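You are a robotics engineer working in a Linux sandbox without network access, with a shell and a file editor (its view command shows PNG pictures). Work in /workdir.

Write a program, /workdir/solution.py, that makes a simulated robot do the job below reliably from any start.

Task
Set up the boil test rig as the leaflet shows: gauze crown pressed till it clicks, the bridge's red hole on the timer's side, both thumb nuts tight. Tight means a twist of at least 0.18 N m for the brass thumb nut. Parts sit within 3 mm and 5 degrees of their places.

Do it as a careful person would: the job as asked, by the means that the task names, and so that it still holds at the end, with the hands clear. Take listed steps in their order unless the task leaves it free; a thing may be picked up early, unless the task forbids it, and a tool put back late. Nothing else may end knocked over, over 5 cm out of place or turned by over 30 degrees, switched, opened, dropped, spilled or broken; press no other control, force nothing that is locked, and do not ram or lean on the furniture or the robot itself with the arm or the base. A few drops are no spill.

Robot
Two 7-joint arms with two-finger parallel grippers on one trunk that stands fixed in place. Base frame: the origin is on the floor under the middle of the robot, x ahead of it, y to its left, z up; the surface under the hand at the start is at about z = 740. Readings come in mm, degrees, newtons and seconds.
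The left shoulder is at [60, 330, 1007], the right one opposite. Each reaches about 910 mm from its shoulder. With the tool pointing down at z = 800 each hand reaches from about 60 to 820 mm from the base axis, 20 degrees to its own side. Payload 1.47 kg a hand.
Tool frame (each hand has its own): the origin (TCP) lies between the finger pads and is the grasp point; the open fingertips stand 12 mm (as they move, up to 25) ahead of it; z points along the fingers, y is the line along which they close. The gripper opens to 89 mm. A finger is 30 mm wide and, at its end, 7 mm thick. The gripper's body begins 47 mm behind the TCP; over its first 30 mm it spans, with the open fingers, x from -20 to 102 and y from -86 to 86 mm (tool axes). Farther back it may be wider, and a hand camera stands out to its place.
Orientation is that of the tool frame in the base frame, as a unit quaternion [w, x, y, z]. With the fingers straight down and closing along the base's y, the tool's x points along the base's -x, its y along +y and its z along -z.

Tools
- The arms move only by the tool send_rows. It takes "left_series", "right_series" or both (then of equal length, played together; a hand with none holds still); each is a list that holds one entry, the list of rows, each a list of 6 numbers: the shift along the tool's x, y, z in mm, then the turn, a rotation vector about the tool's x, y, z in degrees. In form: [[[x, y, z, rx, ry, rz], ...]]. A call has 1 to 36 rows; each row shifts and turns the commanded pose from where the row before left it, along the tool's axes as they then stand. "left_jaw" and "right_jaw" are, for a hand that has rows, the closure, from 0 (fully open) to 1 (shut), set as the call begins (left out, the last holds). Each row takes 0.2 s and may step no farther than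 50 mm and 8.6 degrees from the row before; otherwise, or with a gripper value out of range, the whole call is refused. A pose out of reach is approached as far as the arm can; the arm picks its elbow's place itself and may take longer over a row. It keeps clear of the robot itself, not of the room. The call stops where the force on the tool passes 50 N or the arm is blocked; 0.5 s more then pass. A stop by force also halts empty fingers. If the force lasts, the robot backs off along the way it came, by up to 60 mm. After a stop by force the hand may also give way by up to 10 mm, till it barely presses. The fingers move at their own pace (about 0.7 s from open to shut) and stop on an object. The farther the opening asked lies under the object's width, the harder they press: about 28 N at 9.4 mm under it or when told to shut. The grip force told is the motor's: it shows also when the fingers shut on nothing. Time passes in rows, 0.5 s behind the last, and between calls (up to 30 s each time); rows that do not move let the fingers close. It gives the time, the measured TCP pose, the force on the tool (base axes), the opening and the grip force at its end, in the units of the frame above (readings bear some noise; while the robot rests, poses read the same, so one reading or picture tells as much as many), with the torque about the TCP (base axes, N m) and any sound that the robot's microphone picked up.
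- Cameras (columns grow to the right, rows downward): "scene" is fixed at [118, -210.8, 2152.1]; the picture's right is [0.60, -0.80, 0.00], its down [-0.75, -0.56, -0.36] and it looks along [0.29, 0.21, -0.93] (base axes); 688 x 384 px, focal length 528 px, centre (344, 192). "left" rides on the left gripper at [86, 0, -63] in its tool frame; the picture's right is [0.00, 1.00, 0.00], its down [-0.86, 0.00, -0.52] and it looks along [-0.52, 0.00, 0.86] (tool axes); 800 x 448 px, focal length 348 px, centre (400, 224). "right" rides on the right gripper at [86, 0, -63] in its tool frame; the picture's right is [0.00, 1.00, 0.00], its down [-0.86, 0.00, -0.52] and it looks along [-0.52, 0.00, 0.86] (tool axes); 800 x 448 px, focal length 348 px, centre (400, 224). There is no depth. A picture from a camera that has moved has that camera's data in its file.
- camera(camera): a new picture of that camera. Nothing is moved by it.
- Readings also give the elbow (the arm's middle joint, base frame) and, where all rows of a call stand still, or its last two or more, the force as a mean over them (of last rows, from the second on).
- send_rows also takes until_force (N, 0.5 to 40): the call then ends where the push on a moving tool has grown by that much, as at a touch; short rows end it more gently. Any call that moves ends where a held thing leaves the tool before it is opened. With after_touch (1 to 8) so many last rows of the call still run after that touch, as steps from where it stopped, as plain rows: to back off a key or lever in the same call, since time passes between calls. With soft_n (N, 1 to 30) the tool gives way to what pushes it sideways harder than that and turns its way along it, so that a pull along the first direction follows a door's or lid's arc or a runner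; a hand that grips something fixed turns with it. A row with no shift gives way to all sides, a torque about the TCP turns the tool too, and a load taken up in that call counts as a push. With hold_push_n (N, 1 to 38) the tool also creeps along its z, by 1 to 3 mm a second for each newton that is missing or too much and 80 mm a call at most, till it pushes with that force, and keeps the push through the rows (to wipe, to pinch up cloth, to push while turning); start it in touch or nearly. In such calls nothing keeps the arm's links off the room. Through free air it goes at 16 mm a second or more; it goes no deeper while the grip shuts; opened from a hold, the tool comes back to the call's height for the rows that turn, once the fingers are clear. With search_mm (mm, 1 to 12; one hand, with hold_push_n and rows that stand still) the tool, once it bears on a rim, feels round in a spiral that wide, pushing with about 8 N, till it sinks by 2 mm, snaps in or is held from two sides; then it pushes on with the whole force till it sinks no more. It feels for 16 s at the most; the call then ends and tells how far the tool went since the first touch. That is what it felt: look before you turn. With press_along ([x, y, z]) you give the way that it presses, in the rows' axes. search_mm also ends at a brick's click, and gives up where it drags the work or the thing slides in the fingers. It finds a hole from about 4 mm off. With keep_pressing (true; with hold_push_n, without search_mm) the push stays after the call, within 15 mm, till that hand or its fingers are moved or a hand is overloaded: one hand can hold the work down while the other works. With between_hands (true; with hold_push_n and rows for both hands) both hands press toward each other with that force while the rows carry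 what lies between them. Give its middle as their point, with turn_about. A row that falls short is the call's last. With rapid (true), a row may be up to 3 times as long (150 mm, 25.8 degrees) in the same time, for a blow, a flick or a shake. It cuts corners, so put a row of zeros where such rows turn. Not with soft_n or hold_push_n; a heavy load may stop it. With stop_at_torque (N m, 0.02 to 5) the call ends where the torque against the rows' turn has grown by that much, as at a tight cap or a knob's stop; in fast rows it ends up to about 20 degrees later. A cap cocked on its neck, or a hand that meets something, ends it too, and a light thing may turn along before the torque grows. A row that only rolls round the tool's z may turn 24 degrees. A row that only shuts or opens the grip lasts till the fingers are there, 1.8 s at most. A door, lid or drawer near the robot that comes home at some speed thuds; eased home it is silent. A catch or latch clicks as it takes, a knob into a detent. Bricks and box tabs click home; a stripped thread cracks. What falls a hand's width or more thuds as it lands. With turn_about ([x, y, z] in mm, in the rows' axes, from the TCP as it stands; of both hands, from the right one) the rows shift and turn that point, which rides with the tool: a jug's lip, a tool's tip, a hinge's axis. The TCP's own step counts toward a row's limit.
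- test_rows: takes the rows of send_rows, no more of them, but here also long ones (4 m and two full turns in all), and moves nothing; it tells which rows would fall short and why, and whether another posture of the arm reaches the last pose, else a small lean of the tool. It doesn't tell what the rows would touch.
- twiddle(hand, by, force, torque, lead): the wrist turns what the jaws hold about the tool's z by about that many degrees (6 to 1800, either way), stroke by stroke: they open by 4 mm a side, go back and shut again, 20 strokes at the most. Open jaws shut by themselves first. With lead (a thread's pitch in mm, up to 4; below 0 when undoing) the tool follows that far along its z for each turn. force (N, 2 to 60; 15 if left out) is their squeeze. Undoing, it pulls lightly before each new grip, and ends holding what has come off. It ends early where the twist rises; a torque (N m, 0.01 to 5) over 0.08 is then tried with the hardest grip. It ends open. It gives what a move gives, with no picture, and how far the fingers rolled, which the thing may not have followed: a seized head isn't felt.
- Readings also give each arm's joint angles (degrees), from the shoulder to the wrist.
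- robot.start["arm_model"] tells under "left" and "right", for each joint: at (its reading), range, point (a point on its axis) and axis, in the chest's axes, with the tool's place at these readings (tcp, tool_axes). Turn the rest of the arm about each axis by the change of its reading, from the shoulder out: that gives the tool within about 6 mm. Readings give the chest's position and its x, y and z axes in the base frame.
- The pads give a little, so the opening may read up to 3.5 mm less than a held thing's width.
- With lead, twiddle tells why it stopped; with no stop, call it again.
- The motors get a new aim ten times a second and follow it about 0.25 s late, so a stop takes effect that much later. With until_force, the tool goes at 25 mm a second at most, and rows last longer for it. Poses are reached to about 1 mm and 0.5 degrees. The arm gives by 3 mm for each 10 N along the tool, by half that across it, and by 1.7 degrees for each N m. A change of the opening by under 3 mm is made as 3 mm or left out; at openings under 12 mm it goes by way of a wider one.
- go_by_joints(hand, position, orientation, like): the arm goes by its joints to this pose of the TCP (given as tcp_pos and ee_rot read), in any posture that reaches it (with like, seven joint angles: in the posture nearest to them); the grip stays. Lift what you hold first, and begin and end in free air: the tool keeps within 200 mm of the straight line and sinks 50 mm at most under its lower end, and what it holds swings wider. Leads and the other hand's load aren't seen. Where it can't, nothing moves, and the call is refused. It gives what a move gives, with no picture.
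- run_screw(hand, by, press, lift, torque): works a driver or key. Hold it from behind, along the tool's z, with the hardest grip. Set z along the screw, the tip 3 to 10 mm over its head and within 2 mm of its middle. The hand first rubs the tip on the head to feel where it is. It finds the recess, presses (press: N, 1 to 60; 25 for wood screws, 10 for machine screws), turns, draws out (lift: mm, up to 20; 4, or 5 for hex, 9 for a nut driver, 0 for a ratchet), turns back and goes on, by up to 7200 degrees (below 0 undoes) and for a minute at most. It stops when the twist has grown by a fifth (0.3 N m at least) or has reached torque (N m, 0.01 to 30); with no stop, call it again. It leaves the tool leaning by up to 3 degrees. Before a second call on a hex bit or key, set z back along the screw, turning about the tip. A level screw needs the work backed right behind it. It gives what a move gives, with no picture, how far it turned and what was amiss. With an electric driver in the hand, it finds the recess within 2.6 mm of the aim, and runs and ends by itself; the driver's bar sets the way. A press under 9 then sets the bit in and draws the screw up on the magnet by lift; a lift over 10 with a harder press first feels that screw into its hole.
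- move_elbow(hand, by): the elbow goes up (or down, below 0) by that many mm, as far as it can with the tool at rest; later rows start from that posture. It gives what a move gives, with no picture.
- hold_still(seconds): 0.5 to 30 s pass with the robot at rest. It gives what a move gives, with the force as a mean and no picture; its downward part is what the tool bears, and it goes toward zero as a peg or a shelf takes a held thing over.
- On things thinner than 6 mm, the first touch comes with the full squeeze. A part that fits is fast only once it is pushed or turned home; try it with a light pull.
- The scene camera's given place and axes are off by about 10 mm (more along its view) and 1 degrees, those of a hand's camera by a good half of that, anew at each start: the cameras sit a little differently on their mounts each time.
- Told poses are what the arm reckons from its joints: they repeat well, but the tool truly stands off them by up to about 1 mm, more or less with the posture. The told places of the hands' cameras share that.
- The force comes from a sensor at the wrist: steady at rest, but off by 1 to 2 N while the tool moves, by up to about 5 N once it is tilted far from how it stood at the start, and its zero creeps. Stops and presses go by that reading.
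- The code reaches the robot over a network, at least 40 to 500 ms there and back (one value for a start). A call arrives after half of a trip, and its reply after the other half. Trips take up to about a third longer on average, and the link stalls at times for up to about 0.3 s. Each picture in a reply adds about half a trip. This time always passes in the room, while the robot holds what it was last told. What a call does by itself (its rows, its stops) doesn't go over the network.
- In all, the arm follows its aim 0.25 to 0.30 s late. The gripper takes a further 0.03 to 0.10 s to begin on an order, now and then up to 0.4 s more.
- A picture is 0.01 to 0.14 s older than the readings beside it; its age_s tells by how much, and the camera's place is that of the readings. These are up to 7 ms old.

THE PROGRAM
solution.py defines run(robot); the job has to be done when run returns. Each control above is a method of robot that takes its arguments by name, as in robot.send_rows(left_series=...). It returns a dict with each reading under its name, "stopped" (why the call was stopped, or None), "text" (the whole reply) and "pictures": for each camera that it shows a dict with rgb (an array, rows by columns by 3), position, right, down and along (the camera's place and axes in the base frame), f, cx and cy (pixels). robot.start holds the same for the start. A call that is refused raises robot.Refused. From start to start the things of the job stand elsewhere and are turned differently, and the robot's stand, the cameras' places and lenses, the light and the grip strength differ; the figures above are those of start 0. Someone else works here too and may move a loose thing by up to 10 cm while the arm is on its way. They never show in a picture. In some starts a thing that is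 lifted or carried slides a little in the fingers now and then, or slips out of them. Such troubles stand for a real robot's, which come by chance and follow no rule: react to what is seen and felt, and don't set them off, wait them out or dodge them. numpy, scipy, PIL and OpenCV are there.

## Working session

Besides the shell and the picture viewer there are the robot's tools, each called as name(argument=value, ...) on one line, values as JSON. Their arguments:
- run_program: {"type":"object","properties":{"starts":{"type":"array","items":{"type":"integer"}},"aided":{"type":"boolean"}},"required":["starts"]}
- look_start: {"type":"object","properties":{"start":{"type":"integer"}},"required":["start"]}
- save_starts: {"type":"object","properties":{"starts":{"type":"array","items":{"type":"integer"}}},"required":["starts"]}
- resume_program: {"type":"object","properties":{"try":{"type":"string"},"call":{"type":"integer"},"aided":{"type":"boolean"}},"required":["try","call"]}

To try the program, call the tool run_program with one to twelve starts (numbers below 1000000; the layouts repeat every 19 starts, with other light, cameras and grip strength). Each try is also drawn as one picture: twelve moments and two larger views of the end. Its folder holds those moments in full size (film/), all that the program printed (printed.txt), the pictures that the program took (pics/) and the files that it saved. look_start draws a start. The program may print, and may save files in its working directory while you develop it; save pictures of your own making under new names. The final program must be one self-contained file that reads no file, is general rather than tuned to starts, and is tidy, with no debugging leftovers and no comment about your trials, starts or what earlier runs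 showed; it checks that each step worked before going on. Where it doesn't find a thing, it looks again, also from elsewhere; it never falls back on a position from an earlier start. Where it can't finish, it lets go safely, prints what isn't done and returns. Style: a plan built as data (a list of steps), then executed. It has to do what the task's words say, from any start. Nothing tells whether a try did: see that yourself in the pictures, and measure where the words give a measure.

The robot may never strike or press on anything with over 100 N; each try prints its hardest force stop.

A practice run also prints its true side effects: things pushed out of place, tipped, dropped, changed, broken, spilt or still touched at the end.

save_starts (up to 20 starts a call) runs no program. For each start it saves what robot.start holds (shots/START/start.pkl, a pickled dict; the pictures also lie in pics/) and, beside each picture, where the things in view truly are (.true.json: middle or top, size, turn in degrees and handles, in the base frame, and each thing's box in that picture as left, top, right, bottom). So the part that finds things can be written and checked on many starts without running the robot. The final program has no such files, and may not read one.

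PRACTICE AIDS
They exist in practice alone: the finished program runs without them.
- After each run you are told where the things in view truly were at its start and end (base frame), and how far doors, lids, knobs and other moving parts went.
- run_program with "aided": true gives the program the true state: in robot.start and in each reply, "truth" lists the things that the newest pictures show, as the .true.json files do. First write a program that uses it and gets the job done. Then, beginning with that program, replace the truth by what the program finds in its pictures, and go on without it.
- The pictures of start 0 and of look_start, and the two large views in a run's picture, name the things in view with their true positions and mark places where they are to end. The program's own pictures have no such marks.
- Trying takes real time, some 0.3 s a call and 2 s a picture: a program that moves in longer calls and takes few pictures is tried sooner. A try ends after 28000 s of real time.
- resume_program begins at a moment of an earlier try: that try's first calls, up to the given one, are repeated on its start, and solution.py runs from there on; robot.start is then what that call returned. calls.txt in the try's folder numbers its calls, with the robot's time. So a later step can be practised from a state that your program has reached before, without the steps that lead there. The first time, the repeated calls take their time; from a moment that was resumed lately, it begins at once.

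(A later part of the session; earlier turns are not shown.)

```bash
cd /workdir; cat src/10_geometry.py src/20_shapes.py src/25_models.py
```

```text
"""Sets up the boil test rig, part by part, in the order of the leaflet.

The hand cameras find each part by fitting a model of its edges to the pictures. Each step of PLAN
picks a grip that suits both where the part lies and where it goes, measures the part in the hand,
feels it into its seat and checks the result. Lengths are in mm, angles in degrees, poses are 4x4.
"""
from copy import copy
from dataclasses import dataclass
from functools import cached_property
from itertools import product

import cv2
import numpy as np
from scipy.optimize import least_squares
from scipy.spatial import cKDTree
from scipy.spatial.transform import Rotation

X, Y, Z = np.eye(3)


# ---------------------------------------------------------------- geometry

def unit(v):
    return v / np.maximum(np.linalg.norm(v, axis=-1, keepdims=True), 1e-9)


def spin(axis, degrees):
    """Rotation about an axis, by one angle or by each of many."""
    k = np.cross(np.eye(3), unit(np.asarray(axis, float)))
    a = np.radians(np.asarray(degrees, float))[..., None, None]
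    return np.eye(3) + np.sin(a) * k + (1 - np.cos(a)) * (k @ k)


def turn_by(vector):
    return Rotation.from_rotvec(vector, degrees=True).as_matrix()


def turn_of(R):
    return Rotation.from_matrix(R).as_rotvec(degrees=True)


def turn_onto(a, b):
    """The smallest rotation that takes direction a onto direction b."""
    axis = np.cross(a, b)
    return spin(axis if np.linalg.norm(axis) > 1e-6 else np.cross(a, [.6, .8, 0]), angle(a, b))


def angle(a, b):
    return np.degrees(np.arccos(np.clip(np.sum(unit(a) * unit(b), -1), -1, 1)))


def pose(R=np.eye(3), p=(0, 0, 0)):
    R, p = np.asarray(R, float), np.asarray(p, float)
    T = np.zeros(np.broadcast_shapes(R.shape[:-2], p.shape[:-1]) + (4, 4))
    T[..., :3, :3], T[..., :3, 3], T[..., 3, 3] = R, p, 1
    return T


def shift(p):
    return pose(p=p)


def swing(R, point):
    """The motion that turns by R about a point."""
    return pose(R, point - R @ point)


def inverse(T):
    return np.linalg.inv(T)


def carry(T, points):
    return np.asarray(points) @ T[:3, :3].T + T[:3, 3]


def blend(A, B, share):
    """The pose that lies a share of the way from A to B."""
    turn = turn_of(B[:3, :3] @ A[:3, :3].T)
    return pose(turn_by(turn * share) @ A[:3, :3], A[:3, 3] + share * (B[:3, 3] - A[:3, 3]))


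def apart(A, B):
    """Distance and angle between two poses."""
    return np.linalg.norm(A[:3, 3] - B[:3, 3]), np.linalg.norm(turn_of(A[:3, :3].T @ B[:3, :3]))


def spaced(a, b, gap):
    """Points from a to b, about a gap apart, that leave out the ends."""
    a, b = np.asarray(a, float), np.asarray(b, float)
    n = max(1, round(np.linalg.norm(b - a) / gap))
    return a + np.multiply.outer((np.arange(n) + .5) / n, b - a)


def scattered(rows, count):
    """Up to so many of the rows, whose points lie far apart; the first ones lie farthest."""
    picks, gap = [], np.linalg.norm(rows[:, :3] - rows[:, :3].sum(0) / max(len(rows), 1), axis=1) + 1e3
    for _ in range(min(count, len(rows))):
        picks.append(gap.argmax())
        gap = np.minimum(gap, np.linalg.norm(rows[:, :3] - rows[picks[-1], :3], axis=1))
    return rows[picks]


def thinned(points, gap):
    """One of the points from each cell of a grid."""
    return points[np.unique((points // gap) @ (1e6, 1e3, 1), return_index=True)[1]]


def sphere(count):
    """Directions spread evenly all round."""
    z, a = spaced(-1, 1, 2 / count), np.arange(count) * np.pi * (3 - 5 ** .5)
    return np.c_[np.sqrt(1 - z * z) * np.cos(a), np.sqrt(1 - z * z) * np.sin(a), z]


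BEARINGS = sphere(120)


def through_boxes(start, ray, boxes):
    """Whether each stretch from start to start + ray passes through one of the boxes."""
    ray = np.where(np.abs(ray) < 1e-9, 1e-9, ray)
    t = (boxes[:, :, None] - start) / ray
    return (np.maximum(t.min(1).max(-1), 0) < np.minimum(t.max(1).min(-1), 1)).any(0)


def outside_boxes(points, boxes):
    """Distance of each point from each box."""
    gaps = (np.maximum(np.maximum(boxes[:, :1, k] - p, p - boxes[:, 1:, k]), 0) for k, p in enumerate(points.T.copy()))
    return np.sqrt(sum(gap * gap for gap in gaps))


# ---------------------------------------------------------------- shapes

class Shape:
    """A rigid thing: edges to match, faces that hide them, and skin points with their colours."""

    def __init__(self, gap=2.0, span=180.0, backdrop=False):
        self.gap, self.span = gap, span
        self.backdrop = backdrop          # other things may lie on it or in front of it
        self.edges = np.zeros((0, 7))     # point, direction, thickness of a wire (below 0: a fine detail)
        self.walls = np.zeros((0, 4))     # radius, height, slope and thickness of round outlines
        self.cones = np.zeros((0, 4))     # faces round z, from (r, z) to (r, z)
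        self.boxes = np.zeros((0, 2, 3))
        self.skin = np.zeros((0, 3))
        self.paint = np.zeros(0, "U8")

    @cached_property
    def middle(self):
        return self.skin.mean(0)

    @cached_property
    def radius(self):
        return np.linalg.norm(self.skin - self.middle, axis=1).max()

    @cached_property
    def hull(self):
        return scattered(self.skin, 64)

    @cached_property
    def looks(self):
        """For each of the BEARINGS, a few samples to look for: point, direction and paint (-1 for an edge)."""
        table, paints = [], np.array([list(PAINTS).index(p) if p else -1 for p in self.paint])
        spots = np.c_[self.skin, 0 * self.skin, paints][paints >= 0]
        spots = spots[::len(spots) // 200 + 1]
        for eye in self.middle + 330 * BEARINGS:
            edges = self.outline(eye)
            edges = edges[edges[:, 6] >= 0]
            edges[:, 6] = -1
            edges, shown = (rows[~self.hides(rows[:, :3], eye)] for rows in (edges, spots))
            rows = np.resize(scattered(edges, 48), (48, 7))
            if len(shown) > len(spots) / 10:
                rows[3::4] = np.resize(scattered(shown, 12), (12, 7))
            table.append(rows)
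        return np.array(table, np.float32)

    def edge(self, points, directions, thick=0.0):
        directions = np.broadcast_to(unit(np.asarray(directions, float)), points.shape)
        self.edges = np.vstack([self.edges, np.c_[points, directions, np.full(len(points), thick)]])
        return self.cover(points, "") if thick > 0 else self

    def cover(self, points, colour):
        self.skin = np.vstack([self.skin, points])
        self.paint = np.r_[self.paint, np.full(len(points), colour)]
        return self

    def line(self, *corners, thick=0.0):
        for a, b in zip(corners, corners[1:]):
            self.edge(spaced(a, b, self.gap), np.subtract(b, a), thick)
        return self

    def frame(self, x0, y0, x1, y1, z):
        return self.line((x0, y0, z), (x1, y0, z), (x1, y1, z), (x0, y1, z), (x0, y0, z))

    def cage(self, lo, hi):
        for x in (lo[0], hi[0]):
            for y in (lo[1], hi[1]):
                self.line((x, y, lo[2]), (x, y, hi[2]))
        return self.frame(*lo[:2], *hi[:2], lo[2]).frame(*lo[:2], *hi[:2], hi[2])

    def spokes(self, r, gap):
        a = spaced(-self.span, self.span, min(np.degrees(gap / max(r, .1)), 30))
        return np.c_[np.cos(np.radians(a)), np.sin(np.radians(a)), 0 * a]

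    def ring(self, r, z, at=(0, 0), thick=0.0):
        out = self.spokes(r, self.gap)
        return self.edge(r * out + (*at, z), np.cross(Z, out), thick)

    def spot(self, r0, r1, z, colour, at=(0, 0)):
        for r in spaced(r0, r1, 3):
            self.cover(r * self.spokes(r, 3) + (*at, z), colour)
        return self

    def lathe(self, *profile, colour=""):
        """Faces round z. The profile runs up the outside; a third number 0 marks a faint corner."""
        for (r0, z0, *_), (r1, z1, *_) in zip(profile, profile[1:]):
            self.cones = np.vstack([self.cones, (r0, z0, r1, z1 + .01 * (z0 == z1))])
            for r, z in np.vstack([spaced((r0, z0), (r1, z1), 3), (r0, z0), (r1, z1)]):
                self.cover(r * self.spokes(r, 3) + z * Z, colour if (r, z) not in ((r0, z0), (r1, z1)) else "")
            if z1 - z0 > 3:
                self.walls = np.vstack([self.walls] + [
                    (r, z, (r1 - r0) / (z1 - z0), 0) for r, z in spaced((r0, z0), (r1, z1), self.gap)])
        for r, z, *faint in profile:
            if r and not faint:
                self.ring(r, z)
        return self

    def block(self, lo, hi, colour="", edges=True):
        box = np.array([lo, hi], float)
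        self.boxes = np.vstack([self.boxes, box[None]])
        axes = [np.linspace(a, b, int((b - a) / (1.5 * self.gap)) + 2) for a, b in box.T]
        grid = np.stack(np.meshgrid(*axes), -1).reshape(-1, 3)
        faces = (grid[:, None] == box).sum((1, 2))
        self.cover(grid[faces == 1], colour).cover(grid[faces > 1], "")
        return self.cage(lo, hi) if edges else self

    def well(self, at, inner, wall, z0, z1):
        """Four walls round a rectangular opening."""
        at, inner = np.array(at, float), np.array(inner, float) / 2
        a, b, c, d = at - inner - wall, at - inner, at + inner, at + inner + wall
        for lo, hi in ((a, (b[0], d[1])), ((c[0], a[1]), d), (a, (d[0], b[1])), ((a[0], c[1]), d)):
            self.block((*lo, z0), (*hi, z1), edges=False)
        return self.cage((*b, z0), (*c, z1)).cage((*a, z0), (*d, z1))

    def outline(self, eye):
        """The edges together with the outlines of the round faces, as seen from a point."""
        r, z, slope, thick = self.walls.T
        cos = (r + slope * (eye[2] - z)) / max(np.hypot(*eye[:2]), 1e-6)
        rows = [self.edges]
        for side in (1, -1):
            a = np.arctan2(eye[1], eye[0]) + side * np.arccos(np.clip(cos, -1, 1))
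            out = np.c_[np.cos(a), np.sin(a), 0 * a]
            real = (np.abs(cos) < .95) & (out[:, 0] >= np.cos(np.radians(self.span)))
            rows.append(np.c_[r[:, None] * out + np.outer(z, Z), unit(slope[:, None] * out + Z), thick][real])
        return np.vstack(rows)

    def hides(self, points, eye):
        """Which points the shape hides from an eye; all in the shape's own frame."""
        ray = eye - points
        start = points + 1.5 * unit(ray)
        hidden = through_boxes(start, ray, self.boxes + [[.05], [-.05]])
        r0, z0, r1, z1 = self.cones.T[:, :, None]
        slope = (r1 - r0) / (z1 - z0)
        r, dr = r0 + slope * (start[:, 2] - z0) - .05, slope * ray[:, 2]
        a = (ray[:, :2] ** 2).sum(1) - dr ** 2 + 1e-9
        b = (start[:, :2] * ray[:, :2]).sum(1) - r * dr
        square = b * b - a * ((start[:, :2] ** 2).sum(1) - r ** 2)
        for sign in (1, -1):
            t = (sign * np.sqrt(np.abs(square)) - b) / a
            z = start[:, 2] + t * ray[:, 2]
            within = start[:, 0] + t * ray[:, 0] >= np.abs(r + t * dr) * np.cos(np.radians(self.span)) - .01
            hidden |= ((square > 0) & (t > 0) & (t < 1) & ((z - z0) * (z - z1) < 0) & within).any(0)
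        return hidden


SOCKET_Y, RED_Y, FRAME_AT = 95.0, -47.0, (-53.0, -90.0)
BOARD_Z, BENCH_Z, BOARD = -10.0, -22.0, np.array([(-230.0, -380.0), (90.0, 380.0)])

# Colours against the board's wood, as logarithms of red / green, blue / green and brightness: middle, spread.
PAINTS = {
    "blue": ((-.55, .9, -.6), (.3, .3, 1.2)), "red": ((.8, .25, -.5), (.3, .2, 1.2)),
    "brown": ((.28, -.05, -.8), (.11, .22, .7)), "brass": ((.09, -.5, -.3), (.14, .25, 1.2)),
    "yellow": ((.02, -.9, -.2), (.18, .4, 1.2)), "cream": ((-.11, .16, .25), (.05, .07, .5)),
    "steel": ((-.18, .32, .3), (.06, .09, .7)), "black": ((-.1, .2, -1.3), (.15, .2, .45)),
}


def plate_shape():
    """The base plate. Its frame is the rig's: z = 0 on its face, the timer's side towards -y."""
    s = Shape(gap=3, backdrop=True).frame(-74.6, -119.6, 74.6, 119.6, 0)
    s.block((-74.6, -119.6, -10), (74.6, 119.6, 0), "steel", edges=False)
    for r0, r1, h in ((30, 33.45, 3.35), (55.05, 57.05, 6.15), (62.25, 64.65, 6.15)):
        s.lathe((r1, 0), (r1, h), (r0, h), (r0, 0))
    for y in (SOCKET_Y, -SOCKET_Y):
        s.block((-11.1, y - 11.1, 0), (11.1, y + 11.1, 25.7), edges=False).frame(-7.2, y - 7.2, 7.2, y + 7.2, 25.8)
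        s.cage((-11.1, y - 11.1, 0), (11.1, y + 11.1, 28))
    return s.well(FRAME_AT, (31.7, 45.7), 2.65, 0, 4.85)


def board_shape():
    """What is fixed to the board: the strips round the plate, the thermometers' rack and the posts' holders."""
    s = Shape(gap=3, backdrop=True).well((0, 0), (152, 242), 8, BOARD_Z, -2)
    s.block((-30, -355, BOARD_Z), (75, -325, 40))
    for y in (-255, -325):
        s.well((-85, y), (17, 17), 5.7, BOARD_Z, 10)
    rim = Shape().frame(*BOARD.ravel(), BOARD_Z).edges[:, :3]
    return s.cover(rim, "").cover(rim + (BENCH_Z - BOARD_Z) * Z, "")


def leaflet_shape():
    """The card that leans behind the board; upright, with the printed side towards -x."""
    return Shape(gap=6).block((0, -210, 0), (2, 210, 297), "steel")


def stand_shape():
    s = Shape(gap=3)
    for z in np.linspace(.8, 62.6, 6):
        s.ring(35.7, z, thick=1.1)
    for x in (-16, 16):
        s.line((x, -32, 56.2), (x, 32, 56.2), thick=2)
    return s


def pot_shape():
    s = Shape().lathe((0, 0), (33.5, 0), (31.4, 51, 0), (31.6, 58.4), (28.8, 58.4), (28.8, 51, 0), (31, 3, 0))
    s.lathe((31, 3, 0), (0, 3), colour="steel")
    return s.line((32, 0, 44), (47.6, 0, 39), (47.6, 0, 25), (33, 0, 15), thick=2.6)


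def screen_shape():
    s = Shape(gap=3, span=86.1).lathe((59.6, 0), (59.6, 84, 0)).ring(59.6, 84, thick=1.2)
    for out in spin(Z, [-s.span, s.span]) @ X:
        s.line(59.6 * out, 59.6 * out + 84 * Z, thick=1.0)
    for R in spin(Z, spaced(-s.span, s.span, 14.3)):
        hole = R @ spin(X, np.arange(0, 360, 45))
        s.edge(R @ (59.6, 0, 16) + hole @ (3.2 * Y), hole @ Z, thick=-1)
    return s


def post_shape():
    return Shape().block((-6.8, -6.8, 0), (6.8, 6.8, 140), "black").lathe((4, 140, 0), (4, 157), (0, 157))


def bridge_shape():
    s = Shape().block((-14.9, -110, 0), (14.9, 110, 9.8))
    for y in (SOCKET_Y, -SOCKET_Y):
        s.ring(4.75, 9.8, (0, y))
    for y, colour in ((0, "blue"), (RED_Y, "red")):
        s.ring(11.7, 9.8, (0, y)).ring(2.4, 9.8, (0, y)).spot(4, 10, 9.8, colour, (0, y))
    return s


def thermometer_shape(length, colour):
    s = Shape().lathe((0, length - 10.6), (16.8, length - 10.6), (16.8, length), (14.25, length), colour=colour)
    s.lathe((14.25, length, 0), (0, length), colour="steel")
    s.lathe((0, length - 16), (5.5, length - 16), (5.5, length - 10.6, 0))
    return s.line((0, 0, 0), (0, 0, length - 16), thick=3.8)


def timer_shape():
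    s = Shape().block((-14.5, -21.5, .7), (14.5, 21.5, 17.5), "yellow").frame(-2.6, -17, 11.5, 17, 18)
    return s.ring(3.3, 18, (-9, 9.65)).ring(3.3, 18, (-9, -9.65))


SHAPES = {
    "plate": plate_shape(),
    "board": board_shape(),
    "leaflet": leaflet_shape(),
    "pad": Shape().lathe((0, 0), (28.4, 0), (28.9, 12), (25.5, 12), (25.5, 8.2), (0, 8.2), colour="cream"),
    "cup": Shape().lathe((0, .3), (24.2, .3), (24.2, 16.3), (22.8, 16.3), (22.8, 1.5), (0, 1.5), colour="blue")
                  .ring(25.2, 10.5, thick=2),
    "wick": Shape().lathe((0, 0), (20, 0, 0), (21.5, 1.5), (21.5, 20.6), (0, 20.6), colour="black"),
    "crown": Shape().lathe((26.3, .4), (26.3, 16, 0)).lathe((26.3, 16), (15, 16), colour="brown")
                    .lathe((15, 16, 0), (0, 16)),
    "stand": stand_shape(),
    "pot": pot_shape(),
    "lid": Shape().lathe((0, 0), (28, 0), (28, 6, 0), (31.7, 6, 0), (31.7, 8), (7.8, 8, 0), colour="steel")
                  .lathe((7.8, 8), (8.5, 24.2), (5.5, 24.2), (4, 0, 0)),
    "screen": screen_shape(),
    "post": post_shape(),
    "bridge": bridge_shape(),
    "nut": Shape().lathe((4.5, 0, 0), (8, 0), (8, 5.9, 0), (15, 5.9), (14.6, 15), (4.5, 15), (4.5, 0, 0), colour="brass"),
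    "blue": thermometer_shape(94, "blue"),
    "red": thermometer_shape(116, "red"),
    "timer": timer_shape(),
}


# How each thing can rest, as tilts about its y, and the turn about its z after which it looks the same (0: any).
RESTS = {
    "plate": ((0,), 360), "leaflet": ((30,), 360), "pad": ((0, 180), 0), "cup": ((0, 180, 90), 0),
    "wick": ((0, 90), 0), "crown": ((0, 180), 0), "stand": ((0, 180, 90), 180), "pot": ((0, 180), 360),
    "lid": ((0, 147), 0), "screen": ((0, 90, -90, 45), 360), "post": ((0, 90), 90), "bridge": ((0, 180), 360),
    "nut": ((0, 180), 0), "blue": ((0, 90, 80, 180), 0), "red": ((0, 90, 82, 180), 0), "timer": ((0, 180, 90), 360),
}

# Turns after which a thing looks nearly the same.
TWINS = {
    "pot": pose(spin(Z, np.arange(0, 360, 6))), "stand": pose(spin(Z, np.arange(0, 180, 5))),
    "post": pose(spin(Z, np.arange(0, 90, 6))), "timer": pose(spin(Z, [0, 180])), "bridge": pose(spin(Z, [0, 180])),
    "screen": np.array([np.eye(4), swing(spin(X, 180), 42 * Z)]),
}


def ground(points):
    """Height of the bench, the board or the plate under points."""
    xy = points[..., :2]
    height = np.where(((xy > BOARD[0]) & (xy < BOARD[1])).all(-1), BOARD_Z, BENCH_Z)
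    return np.where((np.abs(xy) < (75, 120)).all(-1), 0, height)


def finger_reach(width):
    """How far the fingertips stand ahead of the TCP; they swing on links."""
    return np.sqrt(55 ** 2 - (width / 2 - 9) ** 2) - 30


def gripper_boxes(width):
    """The hand as boxes in the tool frame; the first two are the pads."""
    h, t = width / 2, finger_reach(width)
    finger = np.array([((-15.5, h, t - 39), (15.5, h + 7, t)), ((-8, h + 6, t - 40), (8, h + 13, t - 9)),
                       ((-15, h + 1, t - 52), (15, h + 20, t - 37)), ((-15, max(h - 12, 5), -52), (15, h + 29, t - 46)),
                       ((-8, 0, -90), (8, h + 40, t - 57)), ((-8, 0, -90), (8, min(h + 53, 86), t - 64))])
    other = np.sort(finger * (1, -1, 1), axis=1)
    body = [((-26, -52, -90), (31, 52, -46)), ((-39, -52, -160), (39, 52, -90)), ((-61, -20, -121), (-25, 20, -79)),
            ((68, -17, -98), (108, 17, -57)), ((30, -7, -128), (80, 7, -80)), ((-48, -48, -290), (48, 48, -150))]
    return np.vstack([np.stack([finger, other], 1).reshape(-1, 2, 3), body])
```

```bash
cd /workdir; cat src/30_vision.py src/35_search.py
```

```text
# ---------------------------------------------------------------- vision

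def sample(image, uv):
    """Image values at pixel positions of any layout."""
    flat = np.ascontiguousarray(uv, np.float32).reshape(-1, 2)
    flat = np.vstack([flat, np.zeros((-len(flat) % 1024, 2), np.float32)]).reshape(-1, 1024, 2)
    if not len(flat):
        return np.zeros(uv.shape[:-1] + image.shape[2:], image.dtype)
    values = cv2.remap(image, flat, None, cv2.INTER_LINEAR).reshape(-1, *image.shape[2:])
    return values[:uv.size // 2].reshape(uv.shape[:-1] + image.shape[2:])


class Camera:
    """What has been learnt about a hand camera: how it sits on its mount, and its colour cast."""

    def __init__(self):
        self.mount = np.eye(4)
        self.wood = np.array([170.0, 135.0, 90.0])


class View:
    """One picture from a hand camera."""

    def __init__(self, picture, camera, tool, width):
        axes = np.c_[picture["right"], picture["down"], picture["along"]]
        self.told = pose(Rotation.from_matrix(axes).as_matrix(), picture["position"])
        self.camera, self.tool, self.width = camera, tool, width
        self.f, self.centre = picture["f"], np.array([picture["cx"], picture["cy"]]) - .5
        self.rgb = np.ascontiguousarray(picture["rgb"][..., :3])
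        self.size = np.array(self.rgb.shape[1::-1])
        self.tones = cv2.GaussianBlur(np.sqrt(self.rgb.astype(np.float32) + 8) * 20, (0, 0), .6)

    @property
    def pose(self):
        return self.told @ self.camera.mount

    def within(self, frame):
        """The same view, with its poses given in another frame."""
        view = copy(self)
        view.told, view.tool = inverse(frame) @ self.told, inverse(frame) @ self.tool
        return view

    @cached_property
    def cues(self):
        """Half-size maps of edges in eight directions and of the paints, from blurred to sharp."""
        dx, dy = (cv2.Sobel(self.tones, -1, *order, scale=1 / 8) for order in ((1, 0), (0, 1)))
        power, double = (dx * dx + dy * dy).sum(-1), ((dx + 1j * dy) ** 2).sum(-1)
        maps = [np.maximum((double * np.exp(-2j * np.pi * k / 8)).real, 0) ** 3 / (power + 10) ** 3 for k in range(8)]
        maps = [cv2.dilate(cv2.blur(m.astype(np.float32), (2, 2)), np.ones((2, 2)))[1::2, 1::2] for m in maps]
        logs = np.log((cv2.resize(self.rgb, None, fx=.5, fy=.5, interpolation=cv2.INTER_AREA) + 6.) / (self.camera.wood + 6))
        colour = logs @ np.array([[1, -1, 0], [0, -1, 1], [1 / 3] * 3]).T
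        paints = [np.exp(-(((colour - middle) / spread) ** 2).sum(-1) / 2) for middle, spread in PAINTS.values()]
        levels = []
        for size in (5, 3, 1):
            edges = np.array([cv2.GaussianBlur(cv2.dilate(m, np.ones((size, size))), (0, 0), .3 + .25 * size) for m in maps])
            levels.append((100 * np.vstack([edges - .7 * edges.mean(0), .8 * np.array(paints)])).astype(np.int8))
        return levels

    def unexplained(self, scene):
        """Half-size map of what shows neither the fingers nor a thing of the scene."""
        known = np.zeros(self.size[::-1] // 2, np.uint8)
        for shape, T in scene:
            points = self.edges(shape, T)[:, :3] if shape.backdrop else shape.skin
            uv = (self.project(carry(T, points))[0] / 2).round().astype(int)
            known[tuple(np.clip(uv, 0, self.size // 2 - 1).T[::-1])] = 1
        known = cv2.morphologyEx(cv2.dilate(known, np.ones((3, 3))), cv2.MORPH_CLOSE, np.ones((5, 5)))
        for box in gripper_boxes(self.width)[:8]:
            corners = np.stack(np.meshgrid(*box.T), -1).reshape(-1, 3)
            cv2.fillConvexPoly(known, cv2.convexHull((self.project(carry(self.tool, corners))[0] / 2).astype(int)), 1)
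        return np.pad(known[1:-1, 1:-1] == 0, 1)

    def project(self, points):
        local = carry(inverse(self.pose), points)
        return self.f * local[..., :2] / np.maximum(local[..., 2:], 1) + self.centre, local

    def sees(self, points, scene, margin=3):
        """Which points are in the picture and not behind a finger or a (shape, pose) of the scene."""
        uv, local = self.project(points)
        seen = (local[:, 2] > 20) & (uv > margin).all(1) & (uv < self.size - 1 - margin).all(1)
        eye, back = self.pose[:3, 3], inverse(self.tool)
        start = carry(back, points[seen])
        ray = carry(back, eye) - start
        fingers = gripper_boxes(self.width)[:8] + [[-.6], [.6]]
        seen[seen] = ~through_boxes(start + 1.5 * unit(ray), ray, fingers)
        for shape, T in scene:
            towards = carry(T, shape.middle) - eye
            near = seen & (np.linalg.norm(np.cross(unit(points - eye), towards), axis=1) < shape.radius)
            if near.any():
                back = inverse(T)
                seen[near] = ~shape.hides(carry(back, points[near]), carry(back, eye))
        return seen

    def edges(self, shape, T, scene=()):
        """The visible edge samples of a shape, in its own frame."""
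        edges = shape.outline(carry(inverse(T), self.pose[:3, 3]))
        return edges[self.sees(carry(T, edges[:, :3]), [(shape, T), *scene])]

    def across(self, edges, T):
        """Pixel positions of edge samples, their normals in the picture and their depths."""
        uv, local = self.project(carry(T, edges[:, :3]))
        along = self.project(carry(T, edges[:, :3] + .1 * edges[:, 3:6]))[0] - uv
        return uv, unit(along[:, ::-1] * (1, -1)), local[:, 2]

    def match(self, edges, T, reach):
        """Looks across each edge sample for a step in the picture. Gives lines and their strength."""
        uv, normal, depth = self.across(edges, T)
        steps = np.arange(-reach - 1, reach + 1.01, .5)
        half = edges[:, 6] * self.f / depth / 2
        half = np.where(half > 0, np.maximum(half, .9), 0)
        along = normal[:, None, ::-1] * (1, -1)
        response = 0
        for side in (1, -1):
            at = uv[:, None] + normal[:, None] * (steps + side * half[:, None])[..., None]
            step = sum(sign * sample(self.tones, at + sign * .6 * normal[:, None] + k * along)
                       for sign in (1, -1) for k in (-1, 1))
            response = response + np.linalg.norm(step, axis=-1) / 8
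        left, mid, right = response[:, :-2], response[:, 1:-1], response[:, 2:]
        merit = (mid >= left) * (mid > right) * mid / (mid + 10) * np.exp(-(steps[1:-1] / reach) ** 2)
        pick = np.arange(len(uv)), merit.argmax(1)
        bend = np.minimum(left[pick] + right[pick] - 2 * mid[pick], -1e-6)
        offset = steps[1:-1][pick[1]] + np.clip(.25 * (left[pick] - right[pick]) / bend, -.25, .25)
        strength = (merit[pick] > 0) * mid[pick] ** 2 / (mid[pick] ** 2 + 5 ** 2)
        return uv + offset[:, None] * normal, normal, strength, offset

    def misfit(self, points, found, normal):
        """Pixel distances of points from matched lines, and their gradients in the camera frame."""
        uv, local = self.project(points)
        slope = np.c_[normal * self.f, -((uv - self.centre) * normal).sum(1)] / np.maximum(local[:, 2:], 1)
        return ((uv - found) * normal).sum(1), slope, local


def fit(shape, T, views, scene=(), reaches=(5, 3, 2, 1.5), slack=(20, 20), steps=3):
    """Moves a pose till the shape's edges lie on those in the views.

    slack is how far (mm, degrees) the pose may be off, for all axes alike or for each of the six.
    """
    first = T
    stiff = 1 / np.repeat(slack, 6 // len(slack)).astype(float) ** 2
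    middle = shape.middle
    for reach in reaches:
        lines = [(view, edges[:, :3], *view.match(edges, T, reach)[:3])
                 for view in views for edges in [view.edges(shape, T, scene)] if len(edges)]
        for _ in range(steps):
            centre = carry(T, middle)
            gone = np.r_[centre - carry(first, middle), turn_of(T[:3, :3] @ first[:3, :3].T)]
            H, g = np.diag(stiff), stiff * gone
            for view, points, found, normal, strength in lines:
                points = carry(T, points)
                error, slope, _ = view.misfit(points, found, normal)
                slope = slope @ view.pose[:3, :3].T
                J = np.c_[slope, np.radians(np.cross(points - centre, slope))]
                weight = strength / (1 + (error / (.35 * reach)) ** 2) ** 2
                H, g = H + J.T @ (J * weight[:, None]), g + J.T @ (weight * error)
            step = -np.linalg.solve(H, g)
            T = shift(step[:3]) @ swing(turn_by(step[3:]), centre) @ T
    return T


def support(shape, T, views, scene=()):
    """The share of the visible edge samples that the views bear out, and their number."""
    good = count = 0
    for view in views:
        edges = view.edges(shape, T, scene)
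        if len(edges):
            _, _, strength, offset = view.match(edges, T, 1.5)
            good, count = good + (strength * np.exp(-(offset / .9) ** 2)).sum(), count + len(edges)
    return good / (count + 10), count


def calibrate(views, sightings, height=None):
    """Finds a camera's mount, and the plate's pose, from where the plate appeared in each view."""
    camera, points = views[0].camera, SHAPES["plate"].edges[::25, :3]
    pixels = [view.project(carry(T, points))[0] for view, T in zip(views, sightings)]
    shown = [((uv > 0) & (uv < view.size)).all(1) for view, uv in zip(views, pixels)]

    def adopt(x):
        camera.mount = pose(turn_by(x[3:6]), x[:3])
        return pose(spin(Z, x[9]), (x[6], x[7], x[8] if height is None else height))

    def errors(x):
        world = carry(adopt(x), points)
        misses = [(view.project(world)[0] - uv)[mask].ravel() / 4 for view, uv, mask in zip(views, pixels, shown)]
        return np.concatenate(misses + [x[:3] / 6, x[3:6] / .4])

    first = np.r_[np.zeros(6), sightings[0][:3, 3], turn_of(sightings[0][:3, :3])[2]]
    return adopt(least_squares(errors, first).x)


# ---------------------------------------------------------------- searching

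# Rounds of a search: sharpness of the cues, how far poses are shaken, trials for each pose, poses kept.
CLIMB = ((0, 8, 12, 150), (0, 6, 12, 90), (1, 5, 20, 60), (1, 4, 20, 40), (2, 3, 30, 20), (2, 2, 30, 12), (2, 1.5, 30, 6))


def middles_of(shape, poses):
    return poses[..., :3, :3] @ shape.middle + poses[..., :3, 3]


def settle(shape, poses):
    """Lowers or raises poses till they touch the ground."""
    points = shape.hull @ poses[..., :3, :3].swapaxes(-1, -2) + poses[..., None, :3, 3]
    return shift(np.multiply.outer((ground(points) - points[..., 2]).max(-1), Z)) @ poses


def spots_in(lo, hi, gap=8):
    return np.stack(np.meshgrid(*(spaced(a, b, gap) for a, b in zip(lo, hi))), -1).reshape(-1, len(lo))


def guesses(name, spots, tilts):
    """Poses in which a thing can rest with its middle over the spots, flat or over the board's edge."""
    shape, period = SHAPES[name], RESTS[name][1]
    spots = np.c_[spots, np.zeros(len(spots))]
    sides = np.c_[BOARD[0] - spots[:, :2], spots[:, :2] - BOARD[1]]
    for tilt in tilts:
        span = period if tilt in (0, 180) else 360
        yaws = spaced(0, span, np.degrees(min(12 / shape.radius, .35))) if span else np.zeros(1)
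        flat = spin(Z, yaws) @ spin(Y, tilt)
        cases = [(flat, spots, ground(spots))]
        for side, outward in enumerate((-X, -Y, X, Y)):
            near = spots[(sides.argmax(1) == side) & (np.abs(sides[:, side]) < .7 * shape.radius)]
            cases += [(spin(np.cross(Z, outward), lean) @ flat, near, BENCH_Z) for lean in (12, 26)]
        for R, at, floor in cases:
            low = ((shape.hull - shape.middle) @ R[:, 2].T).min(0)
            middles = at[:, None] + np.multiply.outer(np.reshape(floor, (-1, 1)) - low, Z)
            yield pose(R, middles - R @ shape.middle).reshape(-1, 4, 4)


class Search:
    """Looks for a shape in some views, leaving aside what the things of a scene explain."""

    def __init__(self, name, views, scene=()):
        self.name, self.shape, self.views, self.scene = name, SHAPES[name], views, scene
        self.twins = TWINS.get(name, np.eye(4)[None])
        self.masks = [view.unexplained(scene) for view in views]

    def rate(self, poses, level, samples=48):
        """How well each of many poses suits the views' cues."""
        total, count = np.zeros((2, 2, len(poses)))
        for view, mask in zip(self.views, self.masks):
            middles, local = view.project(middles_of(self.shape, poses))
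            border = view.f * self.shape.radius / np.maximum(local[:, 2:], 1) / 2
            shown = np.flatnonzero(((middles > -border) & (middles < view.size + border)).all(1) & (local[:, 2] > 40))
            for part in np.array_split(shown, len(shown) * samples // 50000 + 1):
                M = (inverse(view.pose) @ poses[part]).astype(np.float32)
                bearing = -np.einsum("nij,ni->nj", M[:, :3, :3], local[part]) @ BEARINGS.T
                rows = self.shape.looks[bearing.argmax(1), :samples].transpose(0, 2, 1)
                p, d = M[:, :3, :3] @ rows[:, :3] + M[:, :3, 3:], M[:, :3, :3] @ rows[:, 3:6]
                x, y = p[:, 0] / np.maximum(p[:, 2], 1), p[:, 1] / np.maximum(p[:, 2], 1)
                way = np.arctan2(d[:, 1] - y * d[:, 2], d[:, 0] - x * d[:, 2]) * (8 / np.pi) + 12.5
                channel = np.where(rows[:, 6] < 0, way.astype(np.int32) % 8, 8 + rows[:, 6].astype(np.int32))
                u, v = (np.clip(a * (view.f / 2) + (c / 2 + .25), 0, n - 1).astype(np.int32)
                        for a, c, n in zip((x, y), view.centre.tolist(), mask.shape[::-1]))
                pixel = v * mask.shape[1] + u
                usable = mask.ravel()[pixel]
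                values = view.cues[level].ravel()[channel * mask.size + pixel]
                for kind, used in enumerate((usable & (channel < 8), usable & (channel >= 8))):
                    total[kind, part] += (values * used).mean(1) / 100
                    count[kind, part] += used.mean(1)
        edges, colour = total[0] / (count[0] + .1 * len(self.views) ** .7), (total[1] + .004) / (count[1] + .02)
        return edges * np.minimum(.15 + 2.5 * colour, .85 + .4 * colour) if any(self.shape.paint) else edges

    def leaders(self, poses, scores, count, gap):
        """The best poses, no two of which are alike."""
        poses = poses[np.argsort(-scores)[:60 * count]]
        keys = np.c_[middles_of(self.shape, poses), poses[:, :3, 2] * self.shape.radius,
                     poses[:, :3, 0] * self.shape.radius * min(RESTS[self.name][1], 180) / 360]
        tree, free, picks = cKDTree(keys), np.ones(len(keys), bool), []
        while free.any() and len(picks) < count:
            picks.append(free.argmax())
            free[tree.query_ball_point(keys[picks[-1]], gap)] = False
        return poses[picks]

    def fittest(self, trials, level, count, gap):
        """Of each row of trial poses the best one, and of these the leaders."""
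        scores = self.rate(trials.reshape(-1, 4, 4), level).reshape(trials.shape[:2])
        return self.leaders(trials[np.arange(len(trials)), scores.argmax(1)], scores.max(1), count, gap)

    def climb(self, poses, grounded):
        """Shakes rough poses towards better ones, and keeps the best few."""
        dice = np.random.default_rng(0)
        for level, stray, tries, count in CLIMB:
            middles = middles_of(self.shape, poses)[:, None]
            shake = dice.normal(0, stray, (len(poses), tries, 6)) * dice.random((len(poses), tries, 1))
            shake[:, 0] = 0
            R = turn_by(np.degrees(shake[..., 3:] / self.shape.radius).reshape(-1, 3)).reshape(-1, tries, 3, 3)
            trials = shift(middles + shake[..., :3]) @ pose(R) @ shift(-middles) @ poses[:, None]
            if grounded and level == 0:
                trials = settle(self.shape, trials)
            poses = self.fittest(trials, level, count, stray + 1)
            if level == 1:
                poses = self.fittest(poses[:, None] @ self.twins, level, count, stray + 1)
        return poses

    def belief(self, T):
        """How well the views bear out a pose, by edges and colours."""
        return (support(self.shape, T, self.views, self.scene)[0] + self.rate(T[None], 2)[0]) / 2

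    def polish(self, T):
        """Fits a pose closely. A thing on level ground stands exactly flat."""
        T = fit(self.shape, T, self.views, self.scene, (3, 2, 1.5), (3, 4), 2)
        upright = Z * np.sign(T[2, 2])
        flat = swing(turn_onto(T[:3, 2], upright), middles_of(self.shape, T)) @ T
        flat = settle(self.shape, flat)
        middle = middles_of(self.shape, flat)
        if angle(T[:3, 2], upright) < 10 and abs(middle[2] - middles_of(self.shape, T)[2]) < 5:
            flat = fit(self.shape, flat, self.views, self.scene, (3, 2, 1.5), (3, 3, .03, .01, .01, 4), 2)
            if self.belief(flat) > self.belief(T) - .02:
                return flat
        return T

    def best(self, batches, grounded=True, gap=10):
        """The best pose that grows out of batches of rough ones, with the belief in it."""
        poses = np.vstack([poses[np.argsort(-self.rate(poses, 0, 12))[:len(poses) // 25 + 200]] for poses in batches])
        poses = self.climb(self.leaders(poses, self.rate(poses, 0), 300, gap), grounded)
        T = max((fit(self.shape, T, self.views, self.scene, (3, 2, 1.5), (3, 4), 2) for T in poses), key=self.belief)
        shares, counts = np.array([support(self.shape, U, self.views, self.scene) for U in T @ self.twins]).T
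        T = (T @ self.twins)[np.argmax((shares - .2) * (counts + 10) * (1 + .02 * (T @ self.twins)[:, 2, 2]))]
        T = self.polish(T)
        return T, self.belief(T)

    def near(self, T, grounded=True):
        """The best pose close to one that is roughly known."""
        middle, dice = middles_of(self.shape, T), np.random.default_rng(1)
        R = turn_by(dice.normal(0, min(15, 500 / self.shape.radius), (3000, 3)))
        poses = shift(middle + dice.normal(0, 5, (3000, 3))) @ pose(R) @ shift(-middle) @ T
        polished = self.polish(T)
        return max(self.best([poses], False, 4), (polished, self.belief(polished)), key=lambda pair: pair[1])
```

```bash
cd /workdir; cat src/40_arm.py src/45_grips.py
```

```text
# ---------------------------------------------------------------- arms

DOWN = np.diag([-1.0, 1.0, -1.0])    # fingers straight down, the camera on the robot's side
OPEN, LENS, GAZE = 88.9, np.array([86.0, 0, -63]), unit(np.array([-.52, 0, .86]))
PLATE_HEIGHT = 762.0                 # a first guess, till a hand has touched the plate
JOINT_LIMITS = np.array([(-80, -80, -30, 30, -110, 12, -168), (85, 100, 30, 160, 110, 160, 168)], float)


class Trouble(Exception):
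    """A step did not go as planned; it is tried again from what is then seen."""


def facing(yaw, pitch=0.0):
    return spin(Z, yaw) @ spin(Y, -np.asarray(pitch, float)) @ DOWN


def line(A, B, gap):
    """Poses from A to B, without A, no farther apart than a row may step."""
    distance, turn = apart(A, B)
    count = int(max(distance / gap, turn / 7.5)) + 1
    return [blend(A, B, (k + 1) / count) for k in range(count)]


class Arm:
    """One arm with its hand and camera. Poses are given in the rig's frame."""

    def __init__(self, robot, hand):
        self.robot, self.hand, self.side = robot, hand, 1 if hand == "left" else -1
        self.reply, self.camera, self.rig = robot.start, Camera(), shift(PLATE_HEIGHT * Z)
        self.load = self.hold = None    # the thing in the hand, and its pose in the tool frame
        model = robot.start["arm_model"][hand]
        chest = pose(np.transpose(robot.start["chest axes"]), robot.start["chest position"])
        self.zero, self.pivots = np.array(model["at"]), carry(chest, model["point"])
        self.axes = unit(np.array(model["axis"]) @ chest[:3, :3].T)
        self.tip = chest @ pose(Rotation.from_matrix(np.transpose(model["tool_axes"])).as_matrix(), model["tcp"])

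    def reading(self, name):
        return np.array(self.reply[f"{self.hand}_{name}"])

    @property
    def tool(self):
        R = Rotation.from_quat(np.roll(self.reading("ee_rot"), -1)).as_matrix()
        return inverse(self.rig) @ pose(R, self.reading("tcp_pos"))

    @property
    def width(self):
        return float(self.reading("grip_width"))

    def forward(self, joints):
        """Tool poses for rows of joint angles, with a point on each joint's axis and its direction."""
        T, pivots, axes = np.tile(inverse(self.rig), (len(joints), 1, 1)), [], []
        for pivot, axis, angles in zip(self.pivots, self.axes, (joints - self.zero).T):
            pivots.append(T[:, :3, :3] @ pivot + T[:, :3, 3])
            axes.append(T[:, :3, :3] @ axis)
            T = T @ swing(spin(axis, angles), pivot)
        return T @ self.tip, np.stack(pivots, 1), np.stack(axes, 1)

    def solve(self, goals, rounds=14):
        """Joint angles with the elbow up that come closest to the goals, and how far they fall short."""
        reach, turn = (self.rig @ goals)[:, :2, 3] - self.pivots[0, :2], -(self.rig @ goals)[:, :2, 0]
        bearing, yaw = (self.side * np.degrees(np.arctan2(v[:, 1], v[:, 0])) for v in (reach, turn))
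        joints = np.tile([0.0, 25, 0, 95, 0, 70, 0], (len(goals), 1))
        joints[:, 0], joints[:, 6] = -bearing, (yaw - bearing) % 360 - 180
        for _ in range(rounds):
            T, pivots, axes = self.forward(joints)
            twist = Rotation.from_matrix(goals[:, :3, :3] @ T[:, :3, :3].swapaxes(1, 2)).as_rotvec()
            error = np.c_[goals[:, :3, 3] - T[:, :3, 3], 200 * twist]
            J = np.dstack([np.cross(axes, T[:, None, :3, 3] - pivots), 200 * axes])
            J[:, 2] = 0
            J[:, 3] *= (joints[:, 3:4] > JOINT_LIMITS[0, 3]) | ((J[:, 3] * error).sum(1, keepdims=True) > 0)
            step = np.degrees(np.linalg.solve(J @ J.swapaxes(1, 2) + 60 * np.eye(7), J @ error[..., None])[..., 0])
            joints += step / np.maximum(1, np.abs(step).max(1, keepdims=True) / 35)
            joints[:, 6] = (joints[:, 6] + 180) % 360 - 180
            joints[:, :6] = np.clip(joints[:, :6], *JOINT_LIMITS[:, :6])
        return joints, np.linalg.norm(error, axis=1)

    def nearest(self, goal):
        return self.forward(self.solve(goal[None], 30)[0])[0][0]

    def strain(self, goals):
        """A cost of each goal that grows towards the joints' limits and the other arm; infinite out of reach."""
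        if not len(goals):
            return np.zeros(0)
        joints, short = self.solve(goals)
        room = np.minimum(joints - JOINT_LIMITS[0], JOINT_LIMITS[1] - joints)
        across = np.maximum(-self.side * (self.rig @ goals)[:, 1, 3], 0)
        costs = 1.5 * np.exp(-np.abs(room[:, 3:]) / 10).sum(1) + (across / 200) ** 2
        return np.where((short < .5) & (room[:, 6] > 0), costs, np.inf)

    def send(self, poses, width=None, **options):
        """Sends the tool through poses that are a row apart. Tells why it stopped, if it did."""
        if width is not None:
            options[f"{self.hand}_jaw"] = float(np.clip(1 - width / OPEN, 0, 1))
        for first in range(0, len(poses), 36):
            chain = np.array([self.tool, *poses[first:first + 36]])
            steps = inverse(chain[:-1]) @ chain[1:]
            rows = np.c_[steps[:, :3, 3], turn_of(steps[:, :3, :3])].round(3)
            self.reply = self.robot.send_rows(**{f"{self.hand}_series": [rows.tolist()]}, **options)
            if self.reply["stopped"]:
                break
        return self.reply["stopped"]

    def move(self, goal, gap=25, **options):
        return self.send(line(self.tool, goal, gap), **options)

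    def grip(self, width):
        self.send([self.tool], width)

    def fold(self, goal):
        """Goes by the joints into the posture with the elbow up, from whichever the arm is in."""
        T = self.rig @ goal
        self.reply = self.robot.go_by_joints(
            hand=self.hand, position=T[:3, 3].tolist(), like=self.solve(goal[None], 40)[0][0].tolist(),
            orientation=np.roll(Rotation.from_matrix(T[:3, :3]).as_quat(), 1).tolist())

    def view(self):
        picture = self.robot.camera(camera=self.hand)["pictures"][self.hand]
        return View(picture, self.camera, self.rig @ self.tool, self.width).within(self.rig)

    def reframe(self, T, views):
        """Takes a pose as the rig's frame from now on; gives the views in it."""
        self.rig = self.rig @ T
        return [view.within(T) for view in views]


# ---------------------------------------------------------------- grips

@dataclass
class Grips:
    """Ways to hold a thing: tool poses in its frame, its width there and how much each is disliked."""
    poses: np.ndarray
    widths: np.ndarray
    costs: np.ndarray

    def __getitem__(self, index):
        return Grips(self.poses[index], self.widths[index], self.costs[index])


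def pinches(width, band, depths, places=((0, 0, 0),), pitches=None, slides=(0,), dislike=lambda pitch: 0):
    """Grips on a band of heights, at places (x, y, yaw); the fingertips reach so deep into the band."""
    steep = (4, 8, 14, 22, 32, 45, 60, 75, 90, 105, 120, 135, 150, 165)
    rows = []
    for (x, y, yaw), pitch, depth, slide in product(places, pitches or (0, 180, *steep, *-np.array(steep)), depths, slides):
        R = facing(yaw, pitch)
        z = band[1] - depth / 2 if abs(pitch) <= 90 else band[0] + depth / 2
        tcp = (x, y, z) + R @ (slide, 0, max(depth / 2, 6 * abs(R[2, 0])) - finger_reach(width))
        rows.append((pose(R, tcp), width, (pitch / 45) ** 2 + dislike(pitch) + .5 * depths.index(depth) + abs(slide) / 20))
    return rows


def grips_of(*rows):
    return Grips(*(np.array(column) for column in zip(*sum(rows, []))))


def round_about(yaws, radius=0.0):
    """Places round an axis, where the fingers close along the radius; the camera on either side."""
    return [(*(radius * spin(Z, yaw)[:2, 0]), yaw + turn) for yaw in yaws for turn in (90, -90)]


def dial_grips(length):
    """A thermometer is best held so that the camera sees its tip beside the dial."""
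    return pinches(33.6, (length - 10.6, length), (10,), slides=(0, 8, -8), dislike=lambda pitch: 4 * (-90 < pitch < -15))


SLIGHT = (0, 4, -4, 8, -8, 14, -14, 22, -22, 32, -32, 45, -45)
GRIPS = {
    "pad": grips_of(pinches(57.8, (0, 12), (6.5, 5))),
    "cup": grips_of(pinches(52.4, (3, 16.3), (10, 8.5))),
    "wick": grips_of(pinches(43, (0, 20.6), (7, 5))),
    "crown": grips_of(pinches(52.6, (0, 16), (11, 8))),
    "stand": grips_of(pinches(73, (0, 63), (28, 17), round_about(range(0, 90, 15)) + round_about([90]))),
    "pot": grips_of(pinches(62.6, (0, 58.4), (20, 13), round_about(range(45, 136, 15)))),
    "lid": grips_of(pinches(17, (9, 24.2), (12, 9), pitches=SLIGHT)),
    "screen": grips_of(pinches(3, (0, 84), (16, 11, 8), round_about(range(-70, 71, 20), 58.7))),
    "post": grips_of(pinches(13.8, (0, 140), (34, 22))),
    "bridge": grips_of(*(pinches(29.8, (0, 9.8), (7.5, 6), list(product((0,), (y, -y), (90, -90))), SLIGHT,
                                 dislike=lambda pitch: y / 30) for y in (22, 40, 58))),
    "nut": grips_of(pinches(29.6, (5.9, 15), (9, 7), pitches=(2, -2, 180, *SLIGHT), dislike=lambda pitch: abs(pitch))),
    "blue": grips_of(dial_grips(94)),
    "red": grips_of(dial_grips(116)),
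    "timer": grips_of(pinches(29.6, (0, 18), (11, 8), round_about([0])), pinches(43.6, (0, 18), (11, 8), round_about([90]))),
}


def clearance(tools, boxes, points, far):
    """How far the boxes of a hand keep from the points (up to far), and from the ground, at each tool pose."""
    corners = np.array([list(product(*box.T)) for box in boxes]).reshape(-1, 3)
    world = corners @ tools[:, :3, :3].swapaxes(1, 2) + tools[:, None, :3, 3]
    points = points[((points > world.min((0, 1)) - far) & (points < world.max((0, 1)) + far)).all(1)]
    origin, cell = corners.min(0) - far - 16, 8.0
    near = np.zeros(((corners.max(0) + far + 24 - origin) // cell).astype(int), bool)
    for lo, hi in ((boxes + [[-far], [far]] - origin) // cell).astype(int):
        near[lo[0]:hi[0] + 1, lo[1]:hi[1] + 1, lo[2]:hi[2] + 1] = True
    back, gaps = inverse(tools @ shift(origin)).astype(np.float32), np.full(len(tools), far)
    points, boxes = points.T.astype(np.float32), (boxes - origin).astype(np.float32)
    for part in np.array_split(np.arange(len(tools)), len(tools) * points.shape[1] // 100000 + 1):
        local = back[part, :3, :3] @ points + back[part, :3, 3:]
        cells = (np.clip(local[:, k] / cell, 0, size - 1).astype(np.int32) for k, size in enumerate(near.shape))
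        owner, index = np.nonzero(near[tuple(cells)])
        np.minimum.at(gaps, part[owner], outside_boxes(local[owner, :, index], boxes).min(0))
    return gaps, (world[..., 2] - ground(world)).min(1)


def swept(boxes, distance):
    """The room that boxes take when the hand comes from so far behind."""
    return boxes - [distance * Z, 0 * Z]


def turns_of(name):
    """Turns about its z that leave a thing as it is."""
    return pose(spin(Z, np.arange(0, 360, RESTS[name][1] or 15)))


def handling(arm, name, T, grips, obstacles, rise, spread):
    """What each grip costs on a thing at T, and the best tool pose for it.

    The hand comes or leaves along its fingers, opened by the spread, and moves the thing upright by the rise.
    """
    tools = T @ turns_of(name) @ grips.poses[:, None]
    lean = angle(tools[..., :3, 2], -Z)
    costs = np.where(lean < 66, (lean / 35) ** 2, np.inf)
    for lift in (0, rise):
        alive = np.isfinite(costs)
        costs[alive] += arm.strain(shift(lift * Z) @ tools[alive])
    own = carry(T, SHAPES[name].skin[::len(SHAPES[name].skin) // 500 + 1])
    for width in np.unique(grips.widths):
        shut, opened = gripper_boxes(width), swept(gripper_boxes(min(width + spread, OPEN)), 40)
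        tests = ((shut[2:], own, 0), (opened, own, 0), (opened, obstacles, 0), (shut, obstacles, 0),
                 (shut, obstacles, min(rise, 40) / 2), (shut, obstacles, min(rise, 40)))
        for boxes, points, lift in tests:
            alive = np.isfinite(costs) & (grips.widths == width)[:, None]
            if alive.any():
                gap, height = clearance(shift(lift * Z) @ tools[alive], boxes, points, 8.0)
                costs[alive] += np.where(np.minimum(gap, height) > .8, (1 - gap / 8) ** 2 + np.exp(-height / 2), np.inf)
    return costs.min(1), tools[np.arange(len(tools)), costs.argmin(1)]
```

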